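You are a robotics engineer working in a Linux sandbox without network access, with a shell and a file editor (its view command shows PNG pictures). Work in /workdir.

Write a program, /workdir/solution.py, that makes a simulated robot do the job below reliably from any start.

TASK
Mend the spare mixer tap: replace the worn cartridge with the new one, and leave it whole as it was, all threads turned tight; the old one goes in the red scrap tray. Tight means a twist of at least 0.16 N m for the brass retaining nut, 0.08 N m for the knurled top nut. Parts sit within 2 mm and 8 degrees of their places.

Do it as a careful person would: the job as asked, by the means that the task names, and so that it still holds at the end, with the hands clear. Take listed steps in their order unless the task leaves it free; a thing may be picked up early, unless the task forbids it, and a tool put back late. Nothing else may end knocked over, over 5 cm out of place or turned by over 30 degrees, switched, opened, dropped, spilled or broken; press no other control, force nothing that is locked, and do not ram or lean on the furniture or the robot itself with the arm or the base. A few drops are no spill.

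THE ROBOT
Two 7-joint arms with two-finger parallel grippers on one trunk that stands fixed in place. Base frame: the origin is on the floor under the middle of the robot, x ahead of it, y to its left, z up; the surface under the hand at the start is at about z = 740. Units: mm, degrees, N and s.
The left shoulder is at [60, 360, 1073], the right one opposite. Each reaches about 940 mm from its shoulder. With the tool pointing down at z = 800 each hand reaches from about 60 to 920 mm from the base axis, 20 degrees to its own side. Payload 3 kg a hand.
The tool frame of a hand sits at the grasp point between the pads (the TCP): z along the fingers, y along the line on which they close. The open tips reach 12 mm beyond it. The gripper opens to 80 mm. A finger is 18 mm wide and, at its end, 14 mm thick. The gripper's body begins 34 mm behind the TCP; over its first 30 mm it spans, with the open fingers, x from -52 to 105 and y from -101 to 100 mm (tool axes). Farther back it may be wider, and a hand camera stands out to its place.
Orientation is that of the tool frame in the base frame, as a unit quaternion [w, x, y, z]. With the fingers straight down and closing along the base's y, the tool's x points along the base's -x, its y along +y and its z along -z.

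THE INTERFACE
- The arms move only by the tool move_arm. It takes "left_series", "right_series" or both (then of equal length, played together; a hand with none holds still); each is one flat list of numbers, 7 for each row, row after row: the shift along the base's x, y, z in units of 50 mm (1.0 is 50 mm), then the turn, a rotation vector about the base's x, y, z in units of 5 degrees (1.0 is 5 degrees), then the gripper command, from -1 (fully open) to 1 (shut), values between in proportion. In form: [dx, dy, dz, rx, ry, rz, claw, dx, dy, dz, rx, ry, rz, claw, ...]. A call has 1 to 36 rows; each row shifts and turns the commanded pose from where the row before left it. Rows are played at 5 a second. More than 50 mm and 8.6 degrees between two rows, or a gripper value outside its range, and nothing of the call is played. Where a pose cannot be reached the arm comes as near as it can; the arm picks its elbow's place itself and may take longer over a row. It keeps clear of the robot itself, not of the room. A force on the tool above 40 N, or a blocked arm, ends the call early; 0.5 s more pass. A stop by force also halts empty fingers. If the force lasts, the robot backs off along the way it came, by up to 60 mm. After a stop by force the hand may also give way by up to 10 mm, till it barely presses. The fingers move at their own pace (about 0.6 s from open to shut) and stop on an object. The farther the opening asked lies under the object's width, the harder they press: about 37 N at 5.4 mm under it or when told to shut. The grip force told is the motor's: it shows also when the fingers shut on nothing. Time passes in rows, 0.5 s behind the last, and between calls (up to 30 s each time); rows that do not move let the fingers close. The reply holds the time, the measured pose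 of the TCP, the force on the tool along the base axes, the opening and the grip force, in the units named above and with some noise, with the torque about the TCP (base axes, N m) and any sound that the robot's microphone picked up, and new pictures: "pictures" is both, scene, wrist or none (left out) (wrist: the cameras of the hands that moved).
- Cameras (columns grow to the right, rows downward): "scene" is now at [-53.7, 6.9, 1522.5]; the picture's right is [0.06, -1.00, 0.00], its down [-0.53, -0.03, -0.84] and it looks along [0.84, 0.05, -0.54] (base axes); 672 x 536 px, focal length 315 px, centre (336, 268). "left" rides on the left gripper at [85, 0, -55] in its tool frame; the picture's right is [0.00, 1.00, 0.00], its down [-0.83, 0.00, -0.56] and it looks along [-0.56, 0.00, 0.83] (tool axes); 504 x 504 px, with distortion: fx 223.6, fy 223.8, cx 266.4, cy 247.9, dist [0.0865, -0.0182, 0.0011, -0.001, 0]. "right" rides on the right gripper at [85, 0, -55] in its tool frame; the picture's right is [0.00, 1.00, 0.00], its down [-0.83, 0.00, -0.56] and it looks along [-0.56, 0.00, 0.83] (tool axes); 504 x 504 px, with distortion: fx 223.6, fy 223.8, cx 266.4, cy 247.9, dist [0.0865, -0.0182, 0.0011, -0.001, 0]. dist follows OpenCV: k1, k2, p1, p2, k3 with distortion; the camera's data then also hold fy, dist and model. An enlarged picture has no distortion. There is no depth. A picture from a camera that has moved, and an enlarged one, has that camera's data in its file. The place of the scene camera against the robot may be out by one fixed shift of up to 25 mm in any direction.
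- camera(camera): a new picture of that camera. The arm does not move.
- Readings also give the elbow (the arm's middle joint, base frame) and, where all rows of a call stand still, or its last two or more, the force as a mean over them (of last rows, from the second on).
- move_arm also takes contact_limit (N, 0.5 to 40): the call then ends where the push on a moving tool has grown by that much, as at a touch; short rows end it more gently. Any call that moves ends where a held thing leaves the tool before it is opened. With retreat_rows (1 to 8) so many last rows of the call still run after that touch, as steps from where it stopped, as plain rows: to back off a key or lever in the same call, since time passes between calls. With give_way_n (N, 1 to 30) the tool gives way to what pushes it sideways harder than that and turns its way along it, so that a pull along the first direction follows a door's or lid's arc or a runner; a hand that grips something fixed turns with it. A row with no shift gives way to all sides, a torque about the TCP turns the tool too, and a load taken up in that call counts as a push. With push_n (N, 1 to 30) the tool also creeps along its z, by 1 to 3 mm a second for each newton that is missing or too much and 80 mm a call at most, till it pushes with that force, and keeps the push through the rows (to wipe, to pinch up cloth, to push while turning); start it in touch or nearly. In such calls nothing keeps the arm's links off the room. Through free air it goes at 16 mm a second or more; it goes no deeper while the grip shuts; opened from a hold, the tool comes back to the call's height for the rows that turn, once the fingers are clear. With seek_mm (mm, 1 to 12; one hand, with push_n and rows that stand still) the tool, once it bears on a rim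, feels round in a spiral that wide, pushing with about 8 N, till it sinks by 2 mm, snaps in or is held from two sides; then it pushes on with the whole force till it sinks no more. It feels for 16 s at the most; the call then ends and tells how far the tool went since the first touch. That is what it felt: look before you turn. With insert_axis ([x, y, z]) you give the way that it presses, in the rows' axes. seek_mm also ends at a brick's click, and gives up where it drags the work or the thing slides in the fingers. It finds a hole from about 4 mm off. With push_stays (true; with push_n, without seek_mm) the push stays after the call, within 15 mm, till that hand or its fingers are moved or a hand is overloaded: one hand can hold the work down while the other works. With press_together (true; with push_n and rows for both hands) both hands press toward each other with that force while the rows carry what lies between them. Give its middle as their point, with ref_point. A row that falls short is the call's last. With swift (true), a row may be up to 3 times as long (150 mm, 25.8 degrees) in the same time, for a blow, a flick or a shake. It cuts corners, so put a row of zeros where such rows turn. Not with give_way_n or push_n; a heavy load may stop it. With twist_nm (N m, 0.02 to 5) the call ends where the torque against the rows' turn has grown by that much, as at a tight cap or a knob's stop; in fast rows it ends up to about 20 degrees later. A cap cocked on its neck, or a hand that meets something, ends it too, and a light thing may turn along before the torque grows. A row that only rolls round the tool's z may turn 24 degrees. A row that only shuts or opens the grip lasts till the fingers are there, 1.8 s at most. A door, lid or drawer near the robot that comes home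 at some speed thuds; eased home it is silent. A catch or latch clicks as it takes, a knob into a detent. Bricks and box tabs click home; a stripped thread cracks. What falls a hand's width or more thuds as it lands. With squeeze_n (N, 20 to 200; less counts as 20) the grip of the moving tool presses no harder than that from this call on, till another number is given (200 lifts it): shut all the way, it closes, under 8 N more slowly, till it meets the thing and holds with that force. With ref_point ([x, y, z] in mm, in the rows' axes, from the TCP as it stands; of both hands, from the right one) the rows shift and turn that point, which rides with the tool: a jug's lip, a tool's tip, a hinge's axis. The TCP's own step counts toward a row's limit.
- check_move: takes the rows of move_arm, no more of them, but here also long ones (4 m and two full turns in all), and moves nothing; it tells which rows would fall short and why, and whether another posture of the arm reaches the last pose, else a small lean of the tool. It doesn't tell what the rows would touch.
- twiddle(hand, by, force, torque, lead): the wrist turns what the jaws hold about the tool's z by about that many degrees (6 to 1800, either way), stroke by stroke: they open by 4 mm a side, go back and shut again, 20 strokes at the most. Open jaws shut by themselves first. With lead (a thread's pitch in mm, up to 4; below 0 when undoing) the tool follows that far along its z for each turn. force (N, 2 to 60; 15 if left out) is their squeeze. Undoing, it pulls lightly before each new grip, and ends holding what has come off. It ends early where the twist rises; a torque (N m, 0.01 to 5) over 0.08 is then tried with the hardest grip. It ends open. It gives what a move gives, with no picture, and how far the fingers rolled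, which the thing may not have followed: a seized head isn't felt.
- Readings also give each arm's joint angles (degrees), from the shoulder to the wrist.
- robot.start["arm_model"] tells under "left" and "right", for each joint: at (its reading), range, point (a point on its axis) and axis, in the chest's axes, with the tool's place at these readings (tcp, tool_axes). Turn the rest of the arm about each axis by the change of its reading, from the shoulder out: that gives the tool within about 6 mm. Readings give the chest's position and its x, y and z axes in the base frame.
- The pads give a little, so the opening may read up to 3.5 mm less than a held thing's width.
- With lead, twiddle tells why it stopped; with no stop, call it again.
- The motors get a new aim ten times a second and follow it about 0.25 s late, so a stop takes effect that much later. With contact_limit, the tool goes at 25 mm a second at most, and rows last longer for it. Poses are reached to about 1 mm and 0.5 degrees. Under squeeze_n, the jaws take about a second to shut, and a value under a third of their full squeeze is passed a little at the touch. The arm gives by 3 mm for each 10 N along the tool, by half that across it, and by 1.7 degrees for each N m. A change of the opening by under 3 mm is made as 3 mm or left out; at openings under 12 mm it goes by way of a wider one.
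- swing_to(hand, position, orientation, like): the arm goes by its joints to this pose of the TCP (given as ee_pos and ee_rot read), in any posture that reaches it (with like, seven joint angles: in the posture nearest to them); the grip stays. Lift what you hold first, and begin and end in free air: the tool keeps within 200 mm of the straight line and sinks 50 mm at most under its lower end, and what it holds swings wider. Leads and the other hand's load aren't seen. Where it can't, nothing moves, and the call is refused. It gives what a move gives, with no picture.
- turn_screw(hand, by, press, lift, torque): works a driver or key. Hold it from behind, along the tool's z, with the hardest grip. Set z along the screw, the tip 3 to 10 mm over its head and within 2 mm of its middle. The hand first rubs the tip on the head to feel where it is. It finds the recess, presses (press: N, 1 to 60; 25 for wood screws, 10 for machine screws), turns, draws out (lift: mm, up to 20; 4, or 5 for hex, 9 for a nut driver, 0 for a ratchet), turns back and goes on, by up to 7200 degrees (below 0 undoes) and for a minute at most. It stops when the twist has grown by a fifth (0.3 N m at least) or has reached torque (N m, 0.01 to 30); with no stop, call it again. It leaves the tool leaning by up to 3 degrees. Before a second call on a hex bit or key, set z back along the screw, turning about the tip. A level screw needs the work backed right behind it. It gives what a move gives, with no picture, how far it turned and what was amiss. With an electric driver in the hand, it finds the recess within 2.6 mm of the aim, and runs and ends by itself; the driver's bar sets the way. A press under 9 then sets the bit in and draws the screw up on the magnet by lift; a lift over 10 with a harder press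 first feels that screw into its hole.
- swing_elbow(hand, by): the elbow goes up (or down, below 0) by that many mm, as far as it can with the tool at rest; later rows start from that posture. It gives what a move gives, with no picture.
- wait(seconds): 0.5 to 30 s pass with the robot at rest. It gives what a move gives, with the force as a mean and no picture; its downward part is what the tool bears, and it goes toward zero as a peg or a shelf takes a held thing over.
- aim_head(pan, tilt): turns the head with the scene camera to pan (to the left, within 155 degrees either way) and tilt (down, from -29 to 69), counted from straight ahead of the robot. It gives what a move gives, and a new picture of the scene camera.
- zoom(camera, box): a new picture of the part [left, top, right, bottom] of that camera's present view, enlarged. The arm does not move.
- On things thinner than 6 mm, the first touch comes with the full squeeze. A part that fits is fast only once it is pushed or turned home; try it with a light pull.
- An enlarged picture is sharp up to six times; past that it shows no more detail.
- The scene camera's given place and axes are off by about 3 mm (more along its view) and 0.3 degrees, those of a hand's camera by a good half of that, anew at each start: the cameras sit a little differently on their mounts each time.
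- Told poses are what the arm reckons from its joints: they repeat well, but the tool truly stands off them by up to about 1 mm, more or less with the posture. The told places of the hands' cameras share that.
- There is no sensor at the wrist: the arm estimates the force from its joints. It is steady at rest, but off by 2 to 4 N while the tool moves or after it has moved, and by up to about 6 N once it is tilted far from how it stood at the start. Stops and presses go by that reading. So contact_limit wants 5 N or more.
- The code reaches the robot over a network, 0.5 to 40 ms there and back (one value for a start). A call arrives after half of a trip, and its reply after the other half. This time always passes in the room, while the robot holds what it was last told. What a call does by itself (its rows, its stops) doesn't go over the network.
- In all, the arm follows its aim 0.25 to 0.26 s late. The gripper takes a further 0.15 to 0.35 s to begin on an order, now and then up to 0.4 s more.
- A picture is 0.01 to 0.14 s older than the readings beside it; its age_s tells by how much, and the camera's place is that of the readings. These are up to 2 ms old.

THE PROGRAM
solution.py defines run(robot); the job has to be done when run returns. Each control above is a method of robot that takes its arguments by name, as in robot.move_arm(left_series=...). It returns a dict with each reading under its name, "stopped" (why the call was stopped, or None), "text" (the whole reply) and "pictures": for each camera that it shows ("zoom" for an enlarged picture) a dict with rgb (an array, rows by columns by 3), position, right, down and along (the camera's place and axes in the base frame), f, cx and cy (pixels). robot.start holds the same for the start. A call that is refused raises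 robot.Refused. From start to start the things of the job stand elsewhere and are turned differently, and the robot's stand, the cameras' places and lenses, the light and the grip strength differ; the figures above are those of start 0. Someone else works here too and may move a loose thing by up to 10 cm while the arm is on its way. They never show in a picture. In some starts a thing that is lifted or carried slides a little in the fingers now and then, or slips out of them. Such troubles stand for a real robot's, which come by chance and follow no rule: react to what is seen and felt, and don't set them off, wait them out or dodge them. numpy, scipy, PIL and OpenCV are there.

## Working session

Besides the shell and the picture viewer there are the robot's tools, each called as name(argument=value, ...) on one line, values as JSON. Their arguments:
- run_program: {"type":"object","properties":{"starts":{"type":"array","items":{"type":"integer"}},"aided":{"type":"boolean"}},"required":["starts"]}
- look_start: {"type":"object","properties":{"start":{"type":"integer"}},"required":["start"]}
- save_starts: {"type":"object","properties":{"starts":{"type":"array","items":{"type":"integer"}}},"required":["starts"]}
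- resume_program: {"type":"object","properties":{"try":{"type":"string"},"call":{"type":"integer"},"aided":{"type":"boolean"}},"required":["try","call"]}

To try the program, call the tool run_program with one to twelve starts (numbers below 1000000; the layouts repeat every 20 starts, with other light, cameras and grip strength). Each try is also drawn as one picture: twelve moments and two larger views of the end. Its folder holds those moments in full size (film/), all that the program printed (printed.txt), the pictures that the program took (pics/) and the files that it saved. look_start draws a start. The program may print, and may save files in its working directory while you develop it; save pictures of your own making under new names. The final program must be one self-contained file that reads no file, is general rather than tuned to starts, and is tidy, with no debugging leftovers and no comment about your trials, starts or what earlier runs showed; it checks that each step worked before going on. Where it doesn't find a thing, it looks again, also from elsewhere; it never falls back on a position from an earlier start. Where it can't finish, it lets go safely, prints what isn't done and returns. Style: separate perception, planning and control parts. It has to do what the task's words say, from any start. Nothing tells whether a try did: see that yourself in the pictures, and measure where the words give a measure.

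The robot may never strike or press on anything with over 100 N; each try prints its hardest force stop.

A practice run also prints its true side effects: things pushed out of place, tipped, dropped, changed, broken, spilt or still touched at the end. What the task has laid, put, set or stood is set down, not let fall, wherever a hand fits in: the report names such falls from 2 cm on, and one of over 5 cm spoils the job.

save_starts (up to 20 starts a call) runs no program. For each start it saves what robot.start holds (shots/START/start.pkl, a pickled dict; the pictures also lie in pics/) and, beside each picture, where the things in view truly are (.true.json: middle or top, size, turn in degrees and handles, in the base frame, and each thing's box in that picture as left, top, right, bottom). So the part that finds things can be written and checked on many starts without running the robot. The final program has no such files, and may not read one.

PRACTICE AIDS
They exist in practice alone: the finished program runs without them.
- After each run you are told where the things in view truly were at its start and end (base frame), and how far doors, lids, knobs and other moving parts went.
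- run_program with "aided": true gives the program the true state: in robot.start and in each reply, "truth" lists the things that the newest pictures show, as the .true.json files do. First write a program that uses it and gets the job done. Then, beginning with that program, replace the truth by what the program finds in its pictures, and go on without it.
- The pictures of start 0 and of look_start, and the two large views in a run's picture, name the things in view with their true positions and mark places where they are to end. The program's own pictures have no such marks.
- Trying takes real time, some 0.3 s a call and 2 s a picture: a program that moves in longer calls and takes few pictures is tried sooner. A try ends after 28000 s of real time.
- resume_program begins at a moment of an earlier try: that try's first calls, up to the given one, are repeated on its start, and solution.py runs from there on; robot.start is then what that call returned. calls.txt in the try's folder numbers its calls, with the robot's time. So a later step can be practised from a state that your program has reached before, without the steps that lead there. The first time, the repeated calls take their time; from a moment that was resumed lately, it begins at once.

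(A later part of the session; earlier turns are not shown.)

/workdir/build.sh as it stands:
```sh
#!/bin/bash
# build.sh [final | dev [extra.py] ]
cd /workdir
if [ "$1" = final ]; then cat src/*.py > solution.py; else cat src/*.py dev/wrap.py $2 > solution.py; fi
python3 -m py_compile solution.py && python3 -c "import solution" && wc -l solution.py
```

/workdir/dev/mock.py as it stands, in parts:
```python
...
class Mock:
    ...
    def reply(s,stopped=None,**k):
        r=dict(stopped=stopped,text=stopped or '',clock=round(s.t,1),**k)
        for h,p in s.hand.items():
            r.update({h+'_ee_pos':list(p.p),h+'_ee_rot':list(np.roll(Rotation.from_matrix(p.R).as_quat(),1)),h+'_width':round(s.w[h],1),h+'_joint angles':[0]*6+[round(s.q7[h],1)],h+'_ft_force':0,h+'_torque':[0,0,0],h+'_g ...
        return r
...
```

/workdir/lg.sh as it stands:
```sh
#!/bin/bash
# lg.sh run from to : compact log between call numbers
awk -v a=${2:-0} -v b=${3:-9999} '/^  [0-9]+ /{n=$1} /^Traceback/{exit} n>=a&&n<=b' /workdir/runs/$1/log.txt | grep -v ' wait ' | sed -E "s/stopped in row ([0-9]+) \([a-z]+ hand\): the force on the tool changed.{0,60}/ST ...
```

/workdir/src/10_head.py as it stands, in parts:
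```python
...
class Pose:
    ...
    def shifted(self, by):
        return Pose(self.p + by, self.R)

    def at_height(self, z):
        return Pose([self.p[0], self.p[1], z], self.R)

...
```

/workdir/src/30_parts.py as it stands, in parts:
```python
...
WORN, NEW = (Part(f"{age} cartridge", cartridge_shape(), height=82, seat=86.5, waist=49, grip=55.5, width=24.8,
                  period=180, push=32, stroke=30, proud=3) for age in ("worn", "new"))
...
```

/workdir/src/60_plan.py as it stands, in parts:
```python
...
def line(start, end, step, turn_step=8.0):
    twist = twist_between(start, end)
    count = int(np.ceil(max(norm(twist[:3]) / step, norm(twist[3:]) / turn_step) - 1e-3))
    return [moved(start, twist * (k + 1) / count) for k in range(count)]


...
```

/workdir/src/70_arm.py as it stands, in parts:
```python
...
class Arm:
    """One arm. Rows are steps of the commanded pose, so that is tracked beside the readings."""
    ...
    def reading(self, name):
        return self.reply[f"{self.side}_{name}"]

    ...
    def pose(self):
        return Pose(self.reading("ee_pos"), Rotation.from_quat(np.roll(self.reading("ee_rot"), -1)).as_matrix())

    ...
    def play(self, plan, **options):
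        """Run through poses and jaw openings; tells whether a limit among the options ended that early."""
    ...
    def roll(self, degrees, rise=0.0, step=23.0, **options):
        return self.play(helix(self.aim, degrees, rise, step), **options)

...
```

View /workdir/tmp/m.png

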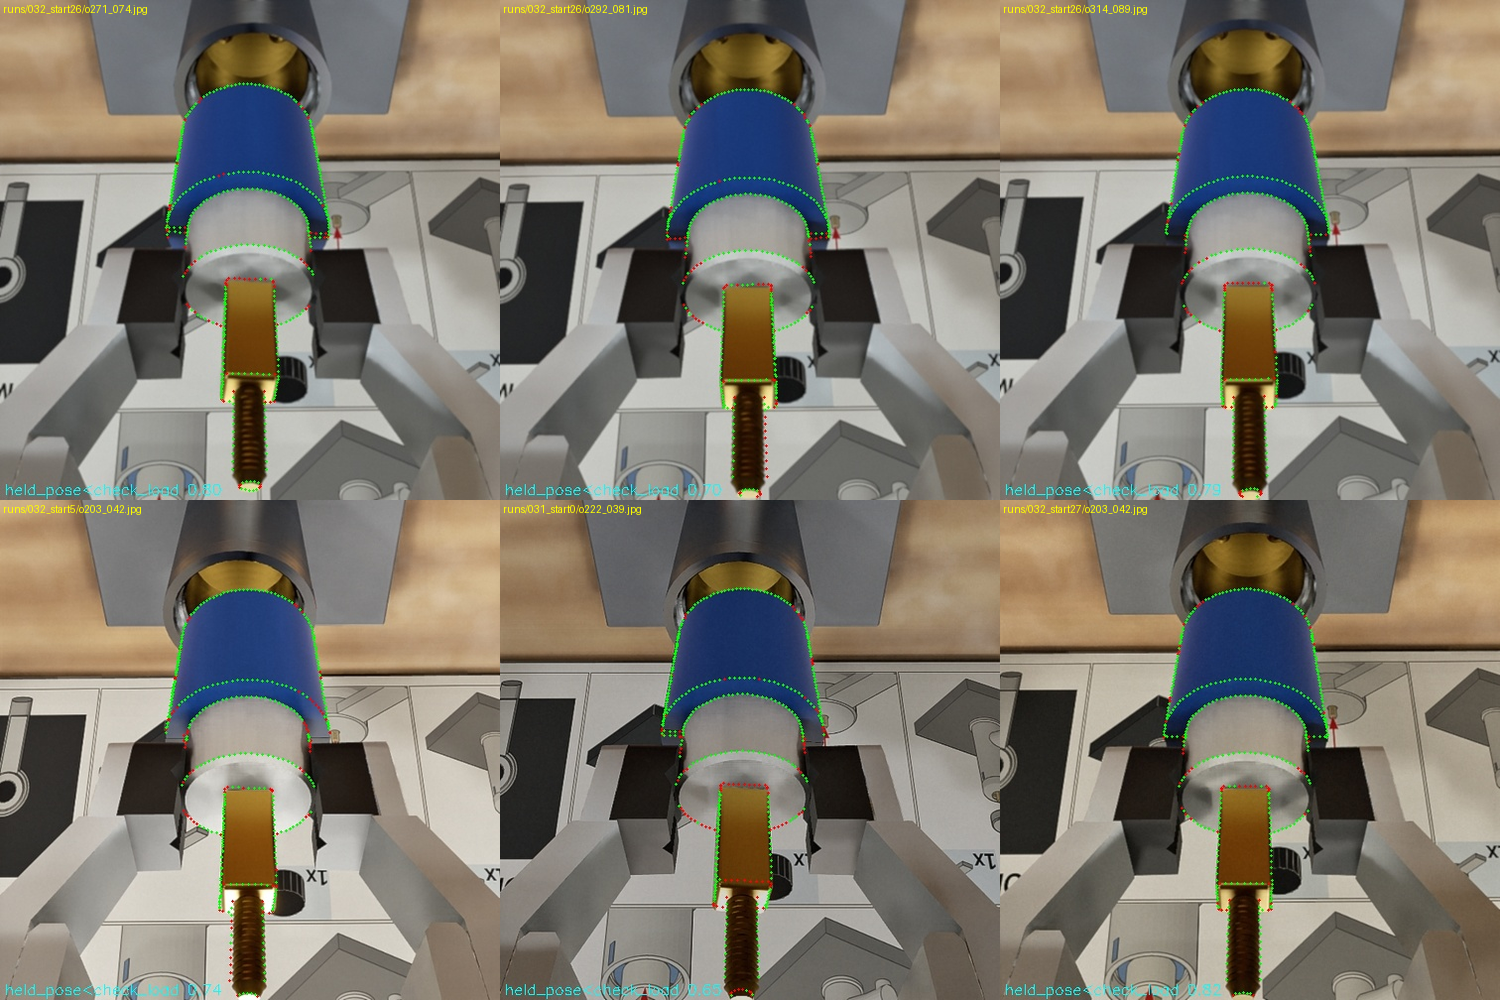

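```bash
cd /workdir && cat > dev/e1.py <<'E'
def _run(robot):
    a=Arm(robot,'left'); a.opening=0; a.load=NEW
    for i in range(30):
        a.play([a.aim.shifted(-1.0*Z)])
        print(i,np.round(a.pose.p-a.aim.p,1),a.pose.p,a.reading('ft_force'),a.reading('torque'),a.width)
        if a.reading('ft_force')[2]>30: break
E
./build.sh dev dev/e1.py
```

```text
1883 solution.py
```

resume_program(try="032_start26", call=274, aided=true)

```text
start 26: the program ran to its end; ended at 648 s after 30 calls; force stops 0; side effects: bt new is still touched; picture: runs/033_start26/film.png
truly, at the start (base frame, mm): spare mixer tap middle [741.0, 75.0, 804.0], turned -90.0 degrees; new cartridge middle [754.0, 346.0, 786.0], turned -84.0 degrees; tap lever middle [720.0, 75.0, 897.0], turned -90.0 degrees; dome cover middle [753.0, 75.0, 877.0], turned -90.0 degrees; knurled top nut middle [753.0, 75.0, 908.0], turned -90.0 degrees; red scrap tray top [778.0, -212.0, 744.0], turned -95.0 degrees; spares tray middle [754.0, 346.0, 749.0], turned -84.0 degrees
truly, at the end (base frame, mm): spare mixer tap middle [742.0, 75.0, 804.0], turned -90.0 degrees; new cartridge middle [756.0, 75.0, 883.0], turned -93.0 degrees; tap lever middle [520.0, -40.0, 752.0], turned -96.0 degrees; brass retaining nut middle [554.0, 92.0, 749.0], turned -30.0 degrees; dome cover middle [554.0, 302.0, 749.0], turned -83.0 degrees; knurled top nut middle [552.0, 197.0, 747.0], turned -90.0 degrees; worn cartridge middle [777.0, -212.0, 761.0], turned -91.0 degrees; red scrap tray top [778.0, -212.0, 744.0], turned -95.0 degrees; leaflet middle [984.0, 79.0, 873.0], turned -90.0 degrees; spares tray middle [754.0, 346.0, 749.0], turned -84.0 degrees; scrap tray middle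 [778.0, -212.0, 752.0], turned -95.0 degrees
0 [ 0.3  0.5 -0.1] [753.7  76.  912.5] [0.5, -0.6, -1.1] [0.37, 0.18, 0.12] 24.4
1 [0.3 0.5 0.8] [753.7  76.  912.4] [0.2, -0.4, -0.9] [0.36, 0.14, 0.15] 24.4
2 [0.3 0.4 0.3] [753.7  75.9 910.9] [1.1, -1.3, -0.4] [0.47, 0.22, 0.14] 24.4
3 [0.2 0.1 0.1] [753.6  75.6 909.7] [0.5, -0.2, 0.7] [0.28, 0.11, 0.18] 24.4
4 [0.8 0.3 0.9] [754.2  75.8 909.5] [1.1, 0.1, 0.7] [0.18, 0.24, 0.05] 24.4
5 [0.7 0.3 0.3] [754.1  75.8 907.9] [0.3, -0.3, 0.4] [0.2, 0.32, 0.03] 24.4
6 [0.7 0.2 1.3] [754.1  75.7 907.9] [0.9, -0.9, 2.0] [0.21, 0.3, 0.03] 24.4
7 [0.7 0.3 2.3] [754.1  75.8 907.9] [0.1, -0.9, 4.3] [0.16, 0.33, 0.12] 24.4
8 [0.7 0.2 3.3] [754.1  75.7 907.9] [-0.8, -0.3, 6.1] [0.26, 0.35, 0.07] 24.4
9 [0.8 0.2 4.3] [754.2  75.7 907.9] [-0.9, -0.2, 7.5] [0.33, 0.38, 0.04] 24.4
10 [0.8 0.2 5.3] [754.2  75.7 907.9] [-1.5, 0.1, 8.9] [0.34, 0.4, 0.03] 24.4
11 [1.  0.2 6.2] [754.4  75.7 907.8] [-1.6, 0.0, 10.0] [0.37, 0.38, 0.08] 24.4
12 [1.  0.2 7.2] [754.4  75.7 907.8] [-1.5, 0.0, 10.3] [0.35, 0.4, 0.05] 24.4
13 [1.7 0.1 7.7] [755.1  75.6 907.3] [-0.2, -0.2, 11.1] [0.43, 0.34, 0.09] 24.4
14 [1.7 0.1 8.7] [755.1  75.6 907.3] [-0.6, 0.3, 12.5] [0.41, 0.35, 0.08] 24.4
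15 [2.1 0.1 9.3] [755.5  75.6 906.9] [0.6, 0.3, 13.5] [0.37, 0.44, 0.12] 24.4
16 [2.6 0.  9.3] [756.   75.5 905.9] [-0.4, 0.8, 15.6] [0.36, 0.24, 0.17] 24.4
17 [2.6 0.1 9.5] [756.   75.6 905.1] [0.6, 1.0, 14.4] [0.31, 0.21, 0.19] 24.4
18 [ 2.5  0.  10.1] [755.9  75.5 904.7] [0.5, 0.9, 14.9] [0.37, 0.21, 0.17] 24.4
19 [ 2.3 -0.1 10.2] [755.7  75.4 903.8] [1.0, -0.2, 14.5] [0.29, 0.22, 0.15] 24.4
20 [ 2.4 -0.2  9.9] [755.8  75.3 902.5] [0.6, 0.3, 14.1] [0.11, 0.09, 0.02] 24.4
21 [ 2.4 -0.1 10.5] [755.8  75.4 902.1] [0.8, 0.1, 14.1] [0.11, 0.09, 0.02] 24.4
22 [ 2.4 -0.5 10.5] [755.8  75.  901.1] [0.7, 0.4, 14.9] [0.2, 0.23, 0.11] 24.4
23 [ 2.4 -0.4 11.5] [755.8  75.1 901.1] [0.7, -0.7, 16.4] [0.18, 0.24, 0.13] 24.4
24 [ 2.4 -0.4 12.4] [755.8  75.1 901. ] [0.3, -0.4, 18.0] [0.19, 0.27, 0.12] 24.4
25 [ 2.4 -0.4 13.4] [755.8  75.1 901. ] [-0.4, -0.1, 19.7] [0.17, 0.27, 0.14] 24.4
26 [ 2.6 -0.4 14.2] [756.   75.1 900.8] [-0.6, -0.2, 20.5] [0.2, 0.28, 0.14] 24.4
27 [ 2.9 -0.2 13.7] [756.3  75.3 899.3] [0.4, -1.0, 19.7] [0.18, 0.18, 0.18] 24.4
28 [ 2.9 -0.2 14.7] [756.3  75.3 899.3] [0.0, -0.6, 20.1] [0.15, 0.19, 0.17] 24.4
29 [ 3.4 -0.3 14.2] [756.8  75.2 897.8] [-0.4, -0.4, 21.9] [0.21, 0.16, 0.14] 24.4
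```

```bash
cd /workdir && for s in 23 42; do W=150 ./lg.sh 032_start$s | awk '/> take_off (dome|worn)/{c=1} /> set_down/{c=0} c' | grep -E ' n1 |squeeze|cl: 21|take_off'; done; for s in 21 27; do W=170 ./lg.sh 032_start$s | awk '/> install top/{c=1} /twid/{c=0} c' | grep -E 'held|cl: |= put|= seat|!'; done
```

```text
> take_off dome cover
 79 l n1 squeeze_n: 200 t 130.2 [746.3 189.8 890.7] yaw -1.1 tilt 0.2 q7 13.5 F [2.2, 0.0, -0.1] Tz 0.27 w 47.8 g 38.8 
 81 l n1 t 132.7 [746.4 189.8 890.7] yaw -1.0 tilt 0.1 q7 13.5 F [3.0, -0.3, -2.5] Tz 0.29 w 47.8 g 39.0 
 82 l n1 t 133.4 [746.4 189.8 890.7] yaw -1.0 tilt 0.1 q7 13.5 F [2.9, -0.3, -5.5] Tz 0.29 w 47.8 g 38.7 
 83 l n1 t 134.1 [746.4 189.8 890.8] yaw -1.1 tilt 0.1 q7 13.5 F [2.7, -0.5, -8.5] Tz 0.28 w 47.8 g 38.5 
 84 l n1 t 134.8 [746.4 189.8 890.8] yaw -1.1 tilt 0.1 q7 13.5 F [2.5, -0.6, -11.3] Tz 0.28 w 47.8 g 38.3 
 85 l n1 t 135.6 [746.4 189.8 890.8] yaw -1.1 tilt 0.1 q7 13.4 F [2.3, -0.7, -14.3] Tz 0.26 w 47.8 g 39.3 
 86 l n1 t 136.3 [746.4 189.8 890.9] yaw -1.1 tilt 0.1 q7 13.4 F [2.3, -0.8, -17.3] Tz 0.26 w 47.8 g 38.7 
 87 l n1 t 137.8 [745.4 189.8 896.9] yaw -1.1 tilt 0.1 q7 13.3 F [4.0, -0.8, 0.7] Tz 0.1 w 47.8 g 39.0 [heard: pop]
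 88 l n21 cl: 21 t 143.3 [746. 189.7 952.9] yaw -1.0 tilt 0.2 q7 13.3 F [2.7, -0.9, -0.8] Tz -0.05 w 47.8 g 38.4 
> take_off worn cartridge
 140 l n1 squeeze_n: 200 t 238.9 [745.9 189.4 890.8] yaw -0.9 tilt 0.1 q7 12.6 F [1.4, 0.7, -0.8] Tz 0.18 w 24.8 g 39.1 
 142 l n1 t 241.4 [745.9 189.4 890.8] yaw -0.9 tilt 0.1 q7 12.6 F [2.0, 0.1, -3.4] Tz 0.17 w 24.8 g 38.9 
 143 l n1 t 242.1 [745.9 189.4 890.8] yaw -0.9 tilt 0.1 q7 12.6 F [1.9, -0.1, -6.4] Tz 0.17 w 24.8 g 38.5 
 144 l n1 t 242.8 [745.9 189.4 890.8] yaw -0.9 tilt 0.1 q7 12.6 F [1.8, -0.3, -9.3] Tz 0.2 w 24.8 g 38.8 
 145 l n1 t 243.6 [745.8 189.5 891.7] yaw -0.9 tilt 0.2 q7 12.6 F [1.4, -0.8, -9.7] Tz 0.13 w 24.8 g 38.9 
 146 l n1 t 244.3 [745.9 189.6 893.1] yaw -0.9 tilt 0.1 q7 12.6 F [0.2, -0.5, -11.7] Tz 0.13 w 24.8 g 39.1 
 147 l n1 t 245.0 [746.1 189.5 894.1] yaw -0.9 tilt 0.2 q7 12.6 F [0.7, -0.5, -12.2] Tz 0.09 w 24.8 g 39.0 
 148 l n1 t 245.7 [746. 189.5 895.4] yaw -0.9 tilt 0.2 q7 12.6 F [0.7, -0.8, -11.8] Tz 0.04 w 24.8 g 39.1 
 149 l n1 t 246.4 [746. 189.7 896.4] yaw -0.9 tilt 0.1 q7 12.6 F [0.6, -0.8, -12.0] Tz -0.04 w 24.8 g 39.8 
 150 l n1 t 247.2 [746. 189.7 896.5] yaw -0.9 tilt 0.1 q7 12.6 F [0.7, -0.9, -11.8] Tz -0.06 w 24.8 g 38.5 
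 151 l n21 cl: 21 t 252.6 [745.7 189.7 953.7] yaw -0.9 tilt 0.1 q7 12.7 F [2.0, -1.1, -0.8] Tz -0.1 w 24.8 g 38.6 
> take_off dome cover
 79 l n1 squeeze_n: 200 t 130.9 [810.2 134.6 886.7] yaw -1.9 tilt 0.3 q7 15.0 F [1.7, 1.1, 1.7] Tz 0.05 w 48.0 g 32.8 
 81 l n1 t 132.6 [810.2 134.6 886.8] yaw -2.1 tilt 0.3 q7 15.1 F [1.8, 1.2, 1.4] Tz 0.04 w 48.0 g 32.7 
 82 l n1 t 133.3 [810.2 134.5 886.8] yaw -2.1 tilt 0.4 q7 15.1 F [1.8, 0.8, -0.8] Tz 0.04 w 48.0 g 32.5 
 83 l n1 t 134.0 [810.3 134.5 886.8] yaw -2.1 tilt 0.3 q7 15.1 F [1.9, 0.8, -3.8] Tz 0.02 w 48.0 g 32.6 
 84 l n1 t 134.7 [810.3 134.5 886.8] yaw -2.1 tilt 0.3 q7 15.0 F [1.3, 0.8, -6.6] Tz -0.01 w 48.0 g 32.7 
 85 l n1 t 135.4 [810.3 134.5 886.8] yaw -2.1 tilt 0.5 q7 15.1 F [1.2, 0.7, -9.7] Tz 0.01 w 48.0 g 32.5 
 86 l n1 t 136.1 [811.9 134.1 897.7] yaw -1.9 tilt 0.4 q7 15.0 F [-0.3, 0.9, 2.1] Tz -0.1 w 48.0 g 33.0 [heard: pop]
 87 l n22 cl: 21 t 141.0 [810.3 134.8 949.4] yaw -1.9 tilt 0.2 q7 15.0 F [1.3, 0.1, -1.3] Tz -0.09 w 48.0 g 32.6 
> take_off worn cartridge
 140 l n1 squeeze_n: 200 t 233.0 [810.4 134.3 887.1] yaw -1.9 tilt 0.2 q7 15.0 F [0.3, 0.3, 0.6] Tz -0.07 w 25.0 g 33.1 
 142 l n1 t 235.4 [810.4 134.3 887.1] yaw -1.9 tilt 0.2 q7 15.0 F [0.6, -0.1, -2.0] Tz -0.09 w 25.0 g 32.4 
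 143 l n1 t 236.2 [810.4 134.3 887.1] yaw -1.9 tilt 0.2 q7 15.0 F [0.6, -0.1, -4.6] Tz -0.09 w 25.0 g 32.7 
 144 l n1 t 236.8 [810.4 134.3 887.1] yaw -1.9 tilt 0.2 q7 15.0 F [0.2, -0.2, -7.5] Tz -0.11 w 25.0 g 32.5 
 145 l n1 t 237.6 [810.4 134.3 887.1] yaw -1.9 tilt 0.3 q7 15.0 F [0.3, -0.3, -10.3] Tz -0.1 w 25.0 g 32.7 
 146 l n1 t 238.3 [810.4 134.3 887.6] yaw -1.9 tilt 0.3 q7 15.0 F [0.0, -0.3, -12.3] Tz -0.08 w 25.0 g 33.2 
 147 l n1 t 239.0 [810.4 134.5 888.2] yaw -1.9 tilt 0.3 q7 15.0 F [-0.3, 0.0, -12.4] Tz -0.12 w 25.0 g 33.0 
 148 l n1 t 239.7 [810.7 134.4 889.5] yaw -1.9 tilt 0.3 q7 14.9 F [-0.6, 0.4, -14.8] Tz -0.13 w 25.0 g 32.5 
 149 l n1 t 240.4 [810.6 134.6 890.3] yaw -1.9 tilt 0.3 q7 14.9 F [-0.6, 0.1, -15.3] Tz -0.17 w 25.0 g 33.1 
 150 l n1 t 241.1 [810.8 134.6 891. ] yaw -1.9 tilt 0.3 q7 14.9 F [-0.5, 0.3, -15.6] Tz -0.12 w 25.0 g 33.5 
 151 l n1 t 241.8 [810.4 134.8 893.5] yaw -1.9 tilt 0.2 q7 15.0 F [0.9, 1.1, -15.8] Tz -0.19 w 25.0 g 32.4 
 152 l n1 t 242.5 [810.4 134.8 893.9] yaw -1.9 tilt 0.3 q7 14.9 F [-0.1, 1.0, -14.8] Tz -0.16 w 25.0 g 33.2 
 153 l n21 cl: 21 t 247.9 [809.7 134.8 949.2] yaw -1.9 tilt 0.2 q7 14.9 F [0.8, -0.5, -1.9] Tz 0.0 w 25.0 g 32.6 
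 300 l n5 cl: 10 t 482.5 [520.2 274.7 760.2] yaw 7.5 tilt 0.0 q7 10.2 F [1.8, 0.7, 0.0] Tz -0.03 w 42.4 g 0.0 
 302 l n13 cl: 15 t 487.3 [520.4 274.7 782.1] yaw 7.5 tilt 0.1 q7 11.1 F [0.4, 0.2, -2.7] Tz -0.29 w 22.4 g 35.2 
 #306 held_pose<check_load score 0.85 [734.18 178.52 932.89] yaw 6.7 tilt 0.1 
 = held top nut [-1.47 0.12 15.71] [0.01 -0.25 0.18]
 309 l n6 cl: 12 t 495.6 [732. 178. 931.7] yaw 6.4 tilt 0.3 q7 18.0 F [0.8, 0.3, -0.6] Tz 0.11 w 22.4 g 35.1 
 310 l n19 cl: 8.0 t 498.5 [732.9 178. 927.2] yaw 6.5 tilt 0.2 q7 18.0 F [4.4, -1.0, -0.7] Tz 0.05 w 22.4 g 35.4 [STOPF 12
 311 l n14 cl: 8.0 t 500.3 [733. 177.9 927.2] yaw 6.5 tilt 0.5 q7 17.9 F [2.2, 0.1, -1.0] Tz 0.12 w 22.4 g 35.0 [STOPF 7
 = put [0.88 -0.06 5.37]
! install top nut the top nut does not go on
 313 l n11 cl: 10 t 504.2 [731.7 177.9 948.5] yaw 6.5 tilt 0.5 q7 18.1 F [0.9, 0.5, -2.3] Tz -0.12 w 22.4 g 35.4 
 #315 held_pose<check_load score 0.88 [732.98 178.08 932.5 ] yaw 6.7 tilt 0.2 
 = held top nut [-1.43 0.12 15.69] [0.01 -0.27 0.18]
 #319 held_pose<check_load score 0.87 [734.94 178.29 933.79] yaw 6.7 tilt 0.3 
 = held top nut [-1.46 0.13 15.71] [0.01 -0.26 0.18]
 322 l n6 cl: 12 t 511.0 [732.3 178.3 932. ] yaw 6.5 tilt 0.5 q7 18.0 F [-1.0, -1.4, 0.7] Tz 0.03 w 22.4 g 34.8 
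 323 l n19 cl: 8.0 t 513.9 [733.1 177.7 927. ] yaw 6.5 tilt 0.2 q7 18.0 F [-1.7, -1.9, -1.1] Tz -0.25 w 22.4 g 34.6 [STOPF 12
 = put [0.98 -0.31 5.19]
 301 l n5 cl: 10 t 469.3 [487.6 225.9 755.8] yaw -1.9 tilt 0.2 q7 11.6 F [0.4, 2.9, -2.2] Tz 0.08 w 42.3 g 0.0 
 303 l n13 cl: 15 t 474.0 [488.2 225.5 778.7] yaw -2.4 tilt 0.2 q7 11.8 F [-2.2, 2.4, -1.5] Tz 0.05 w 22.5 g 42.0 
 #307 held_pose<check_load score 0.81 [684.87 99.91 928.5 ] yaw -1.5 tilt 0.4 
 = held top nut [-0.4 0.02 15.4 ] [-0.12 -0.49 0.3 ]
 310 l n6 cl: 12 t 482.8 [684.6 99.8 927.5] yaw -1.4 tilt 0.6 q7 19.3 F [-0.2, 3.0, -2.4] Tz 0.06 w 22.5 g 42.1 
 311 l n19 cl: 8.0 t 485.2 [685.1 99.5 922.8] yaw -1.5 tilt 0.4 q7 19.3 F [0.3, 3.5, -0.2] Tz 0.09 w 22.5 g 42.0 [STOPF 10
 312 l n15 cl: 8.0 t 487.1 [685. 99.4 922.8] yaw -1.8 tilt 0.5 q7 19.2 F [-0.8, 1.2, -0.1] Tz 0.08 w 22.5 g 42.0 [STOPF 7
 = put [0.4 0.08 5.5 ]
! install top nut the top nut does not go on
 314 l n11 cl: 10 t 490.9 [684.1 100.3 944.5] yaw -1.9 tilt 0.4 q7 19.2 F [-0.6, 1.8, -2.4] Tz -0.11 w 22.5 g 42.5 
 #316 held_pose<check_load score 0.80 [684.43 100.25 928.68] yaw -1.6 tilt 0.2 
 = held top nut [-0.43 0. 15.42] [-0.12 -0.51 0.3 ]
 #320 held_pose<check_load score 0.82 [684.51 99.45 929.43] yaw -1.1 tilt 0.2 
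 = held top nut [-0.5 0. 15.47] [-0.12 -0.52 0.3 ]
 323 l n6 cl: 12 t 497.4 [684.3 98.9 927.4] yaw -1.4 tilt 0.4 q7 19.7 F [-0.9, 3.1, -0.2] Tz 0.09 w 22.5 g 41.7 
 324 l n19 cl: 8.0 t 500.0 [685.6 99.3 920. ] yaw -1.4 tilt 0.5 q7 19.5 F [-0.4, -0.3, -0.2] Tz 0.13 w 22.5 g 42.6 [STOPF 10
 = put [1.08 -0.09 2.8 ]
```

```bash
cd /workdir && cat > dev/e1.py <<'E'
def _truth(robot,name):
    t=[t for t in robot.camera(camera='left')['truth'] if name in t['name']]; print(t)
def _run(robot):
    a=Arm(robot,'left'); a.opening=0; a.load=NEW
    goal=a.aim; out=goal.p-a.shoulder; slant=out*[1,1,0]*out[2]/(out[:2]@out[:2]); print(slant); z=goal.p[2]; step=2.5
    _truth(robot,'new')
    for i in range(24):
        z-=step; lead=max(0,a.pose.p[2]-z-step/2)
        a.play([goal.at_height(z).shifted(lead*slant)])
        print(i,np.round(a.pose.p-a.aim.p,1),a.pose.p,a.reading('ft_force'),a.reading('torque'),a.width,[l for l in a.reply['text'].split('\n') if 'heard' in l])
        if a.reading('ft_force')[2]>30: break
    _truth(robot,'new')
    a.play(line(a.aim,goal.at_height(a.pose.p[2]),5)); print(a.pose.p,a.reading('ft_force'))
    _truth(robot,'new')
E
./build.sh dev dev/e1.py
```

```text
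1891 solution.py
```

resume_program(try="032_start26", call=274, aided=true)

```text
start 26: the program ran to its end; ended at 643 s after 25 calls; force stops 0; side effects: bt new is still touched; picture: runs/034_start26/film.png
truly, at the start (base frame, mm): spare mixer tap middle [741.0, 75.0, 804.0], turned -90.0 degrees; new cartridge middle [754.0, 346.0, 786.0], turned -84.0 degrees; tap lever middle [720.0, 75.0, 897.0], turned -90.0 degrees; dome cover middle [753.0, 75.0, 877.0], turned -90.0 degrees; knurled top nut middle [753.0, 75.0, 908.0], turned -90.0 degrees; red scrap tray top [778.0, -212.0, 744.0], turned -95.0 degrees; spares tray middle [754.0, 346.0, 749.0], turned -84.0 degrees
truly, at the end (base frame, mm): spare mixer tap middle [742.0, 75.0, 804.0], turned -90.0 degrees; new cartridge middle [753.0, 75.0, 867.0], turned -92.0 degrees; tap lever middle [520.0, -40.0, 752.0], turned -96.0 degrees; brass retaining nut middle [554.0, 92.0, 749.0], turned -30.0 degrees; dome cover middle [554.0, 302.0, 749.0], turned -83.0 degrees; knurled top nut middle [552.0, 197.0, 747.0], turned -90.0 degrees; worn cartridge middle [777.0, -212.0, 761.0], turned -91.0 degrees; red scrap tray top [778.0, -212.0, 744.0], turned -95.0 degrees; leaflet middle [984.0, 79.0, 873.0], turned -90.0 degrees; spares tray middle [754.0, 346.0, 749.0], turned -84.0 degrees; scrap tray middle [778.0, -212.0, 752.0], turned -95.0 degrees
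[-0.2   0.08  0.  ]
[{'name': 'new cartridge', 'centre': [753.0, 75.0, 898.0], 'size': [35.0, 35.0, 82.0], 'yaw': -92.0, 'tilt': 1, 'foot_top_z': [857.0, 940.0]}]
0 [ 0.5 -0.   0.2] [753.7  75.6 911.3] [0.6, -0.2, -0.2] [0.3, 0.04, 0.18] 24.4 []
1 [ 0.4 -0.   0.4] [753.5  75.6 909. ] [0.5, 1.1, -0.2] [0.14, 0.0, 0.2] 24.4 []
2 [ 0.7 -0.1  1.4] [753.8  75.5 907.5] [0.7, -0.9, 1.7] [0.39, 0.14, 0.19] 24.4 []
3 [ 0.9 -0.3  3.9] [753.8  75.4 907.5] [-0.5, -0.4, 5.6] [0.5, 0.15, 0.18] 24.4 []
4 [ 1.3 -0.5  6.4] [753.7  75.4 907.5] [0.3, 0.3, 9.7] [0.42, 0.13, 0.22] 24.4 []
5 [ 1.8 -0.6  8.9] [753.7  75.5 907.5] [-0.5, -0.5, 12.3] [0.39, 0.16, 0.24] 24.4 []
6 [ 2.5 -0.5  9.3] [753.9  75.8 905.4] [1.5, -0.7, 14.6] [0.17, 0.14, 0.12] 24.4 []
7 [ 2.8 -0.7  9.9] [754.1  75.7 903.5] [1.4, 0.2, 14.8] [0.1, 0.21, 0.16] 24.4 []
8 [ 2.7 -0.6 10.6] [753.9  75.8 901.7] [0.0, 0.2, 16.3] [0.16, 0.19, 0.11] 24.4 []
9 [ 2.8 -0.7 13.1] [753.9  75.8 901.7] [-1.1, 0.5, 18.8] [0.2, 0.2, 0.12] 24.4 []
10 [ 3.3 -0.8 13.3] [753.9  75.9 899.4] [1.2, -0.3, 19.1] [0.26, 0.04, 0.23] 24.4 []
11 [ 3.4 -1.  13.9] [753.9  75.7 897.5] [1.3, 0.9, 19.3] [-0.03, 0.26, 0.16] 24.4 []
12 [ 3.4 -1.1 14.4] [753.8  75.6 895.5] [0.8, 1.0, 19.3] [-0.02, 0.33, 0.16] 24.4 []
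13 [ 3.4 -1.1 14.1] [753.7  75.7 892.7] [1.1, 0.0, 19.4] [0.27, 0.33, 0.11] 24.4 []
14 [ 3.8 -1.1 13.3] [754.2  75.6 889.4] [1.5, -1.7, 19.1] [0.29, 0.31, 0.05] 24.4 []
15 [ 3.5 -1.4 13.7] [754.   75.3 887.3] [1.2, 0.3, 19.7] [0.35, 0.2, 0.03] 24.4 []
16 [ 3.5 -1.3 13.9] [754.   75.4 885. ] [1.0, 0.0, 20.1] [0.4, 0.2, 0.13] 24.4 []
17 [ 3.5 -1.5 14.4] [753.9  75.2 883. ] [0.9, -0.5, 22.9] [0.27, 0.15, 0.15] 24.4 []
18 [ 3.6 -1.6 16.2] [753.9  75.2 882.3] [0.4, 1.0, 23.7] [0.21, 0.21, 0.19] 24.4 []
19 [ 3.9 -1.7 18.7] [753.9  75.2 882.3] [-1.0, -0.2, 27.8] [0.3, 0.2, 0.2] 24.4 []
20 [ 4.3 -1.9 21.1] [753.8  75.2 882.2] [-3.8, 1.1, 32.8] [0.33, 0.2, 0.22] 24.4 []
[{'name': 'new cartridge', 'centre': [753.0, 75.0, 867.0], 'size': [35.0, 35.0, 82.0], 'yaw': -92.0, 'tilt': 1, 'foot_top_z': [826.0, 909.0]}]
[754.   75.3 882.2] [0.2, 0.4, 0.4]
[{'name': 'new cartridge', 'centre': [753.0, 75.0, 867.0], 'size': [35.0, 35.0, 82.0], 'yaw': -92.0, 'tilt': 1, 'foot_top_z': [826.0, 909.0]}]
```

```bash
cd /workdir && cat >> dev/e1.py <<'E'
    for d in (3,3,3,3,3,-5,-5,-5,-5,-5,-5):
        a.roll(d); print(d,round(a.pose.yaw,1),a.reading('torque')[2],end=' '); _truth(robot,'new')
    a.roll(15)
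    for i in range(12): a.play([a.aim.shifted(1.5*Z)]); print(a.pose.p,a.reading('ft_force'))
E
sed -i 's/^        print(i,np.round.*$//' dev/e1.py; ./build.sh dev dev/e1.py
```

```text
1895 solution.py
```

resume_program(try="032_start26", call=274, aided=true)

```text
start 26: the program ran to its end; ended at 661 s after 60 calls; force stops 0; side effects: bt new is still touched; picture: runs/035_start26/film.png
truly, at the start (base frame, mm): spare mixer tap middle [741.0, 75.0, 804.0], turned -90.0 degrees; new cartridge middle [754.0, 346.0, 786.0], turned -84.0 degrees; tap lever middle [720.0, 75.0, 897.0], turned -90.0 degrees; dome cover middle [753.0, 75.0, 877.0], turned -90.0 degrees; knurled top nut middle [753.0, 75.0, 908.0], turned -90.0 degrees; red scrap tray top [778.0, -212.0, 744.0], turned -95.0 degrees; spares tray middle [754.0, 346.0, 749.0], turned -84.0 degrees
truly, at the end (base frame, mm): spare mixer tap middle [741.0, 76.0, 804.0], turned -90.0 degrees; new cartridge middle [753.0, 75.0, 880.0], turned -86.0 degrees; tap lever middle [520.0, -40.0, 752.0], turned -96.0 degrees; brass retaining nut middle [554.0, 92.0, 749.0], turned -30.0 degrees; dome cover middle [554.0, 302.0, 749.0], turned -83.0 degrees; knurled top nut middle [552.0, 197.0, 747.0], turned -90.0 degrees; worn cartridge middle [777.0, -212.0, 761.0], turned -91.0 degrees; red scrap tray top [778.0, -212.0, 744.0], turned -95.0 degrees; leaflet middle [984.0, 79.0, 873.0], turned -90.0 degrees; spares tray middle [754.0, 346.0, 749.0], turned -84.0 degrees; scrap tray middle [778.0, -212.0, 752.0], turned -95.0 degrees
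}]
[{'name': 'new cartridge', 'centre': [753.0, 75.0, 867.0], 'size': [35.0, 35.0, 82.0], 'yaw': -92.0, 'tilt': 1, 'foot_top_z': [826.0, 909.0]}]
[754.   75.3 882.2] [0.0, 0.4, 0.6]
[{'name': 'new cartridge', 'centre': [753.0, 75.0, 867.0], 'size': [35.0, 35.0, 82.0], 'yaw': -92.0, 'tilt': 1, 'foot_top_z': [826.0, 909.0]}]
3 5.5 -0.1 [{'name': 'new cartridge', 'centre': [753.0, 75.0, 867.0], 'size': [35.0, 35.0, 82.0], 'yaw': -92.0, 'tilt': 1, 'foot_top_z': [826.0, 909.0]}]
3 8.9 -0.14 [{'name': 'new cartridge', 'centre': [753.0, 75.0, 867.0], 'size': [35.0, 35.0, 82.0], 'yaw': -91.0, 'tilt': 1, 'foot_top_z': [826.0, 909.0]}]
3 12.0 -0.3 [{'name': 'new cartridge', 'centre': [753.0, 75.0, 867.0], 'size': [35.0, 35.0, 82.0], 'yaw': -89.0, 'tilt': 1, 'foot_top_z': [826.0, 909.0]}]
3 15.1 -0.13 [{'name': 'new cartridge', 'centre': [753.0, 75.0, 867.0], 'size': [35.0, 35.0, 82.0], 'yaw': -87.0, 'tilt': 1, 'foot_top_z': [826.0, 909.0]}]
3 17.9 -0.28 [{'name': 'new cartridge', 'centre': [753.0, 75.0, 867.0], 'size': [35.0, 35.0, 82.0], 'yaw': -87.0, 'tilt': 1, 'foot_top_z': [826.0, 909.0]}]
-5 13.6 0.48 [{'name': 'new cartridge', 'centre': [753.0, 75.0, 867.0], 'size': [35.0, 35.0, 82.0], 'yaw': -88.0, 'tilt': 1, 'foot_top_z': [826.0, 909.0]}]
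-5 8.3 0.32 [{'name': 'new cartridge', 'centre': [753.0, 76.0, 867.0], 'size': [35.0, 35.0, 82.0], 'yaw': -93.0, 'tilt': 1, 'foot_top_z': [826.0, 909.0]}]
-5 3.5 0.39 [{'name': 'new cartridge', 'centre': [753.0, 76.0, 867.0], 'size': [35.0, 35.0, 82.0], 'yaw': -94.0, 'tilt': 1, 'foot_top_z': [826.0, 908.0]}]
-5 -2.1 0.5 [{'name': 'new cartridge', 'centre': [753.0, 76.0, 867.0], 'size': [35.0, 35.0, 82.0], 'yaw': -94.0, 'tilt': 1, 'foot_top_z': [826.0, 908.0]}]
-5 -6.9 0.24 [{'name': 'new cartridge', 'centre': [753.0, 76.0, 867.0], 'size': [35.0, 35.0, 82.0], 'yaw': -94.0, 'tilt': 1, 'foot_top_z': [826.0, 908.0]}]
-5 -11.9 0.33 [{'name': 'new cartridge', 'centre': [753.0, 76.0, 867.0], 'size': [35.0, 35.0, 82.0], 'yaw': -94.0, 'tilt': 1, 'foot_top_z': [826.0, 908.0]}]
[754.8  75.8 882.3] [2.3, -0.9, -4.0]
[754.8  75.8 882.3] [2.0, -0.7, -6.9]
[754.8  75.8 882.3] [2.2, -1.4, -12.2]
[754.8  75.8 882.3] [1.5, -1.1, -15.4]
[754.5  76.2 882.5] [0.1, -0.5, -20.2]
[754.9  75.7 886.3] [1.0, 1.3, -15.9]
[754.9  75.7 886.8] [1.0, 0.5, -16.5]
[754.9  75.4 889. ] [1.2, -0.2, -16.4]
[754.9  75.6 890.6] [1.2, -0.4, -16.4]
[754.8  75.7 892.6] [-0.3, 0.1, -16.6]
[754.9  75.8 893.9] [-0.2, -1.1, -17.3]
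[754.8  75.7 895.6] [1.4, -1.6, -16.9]
```

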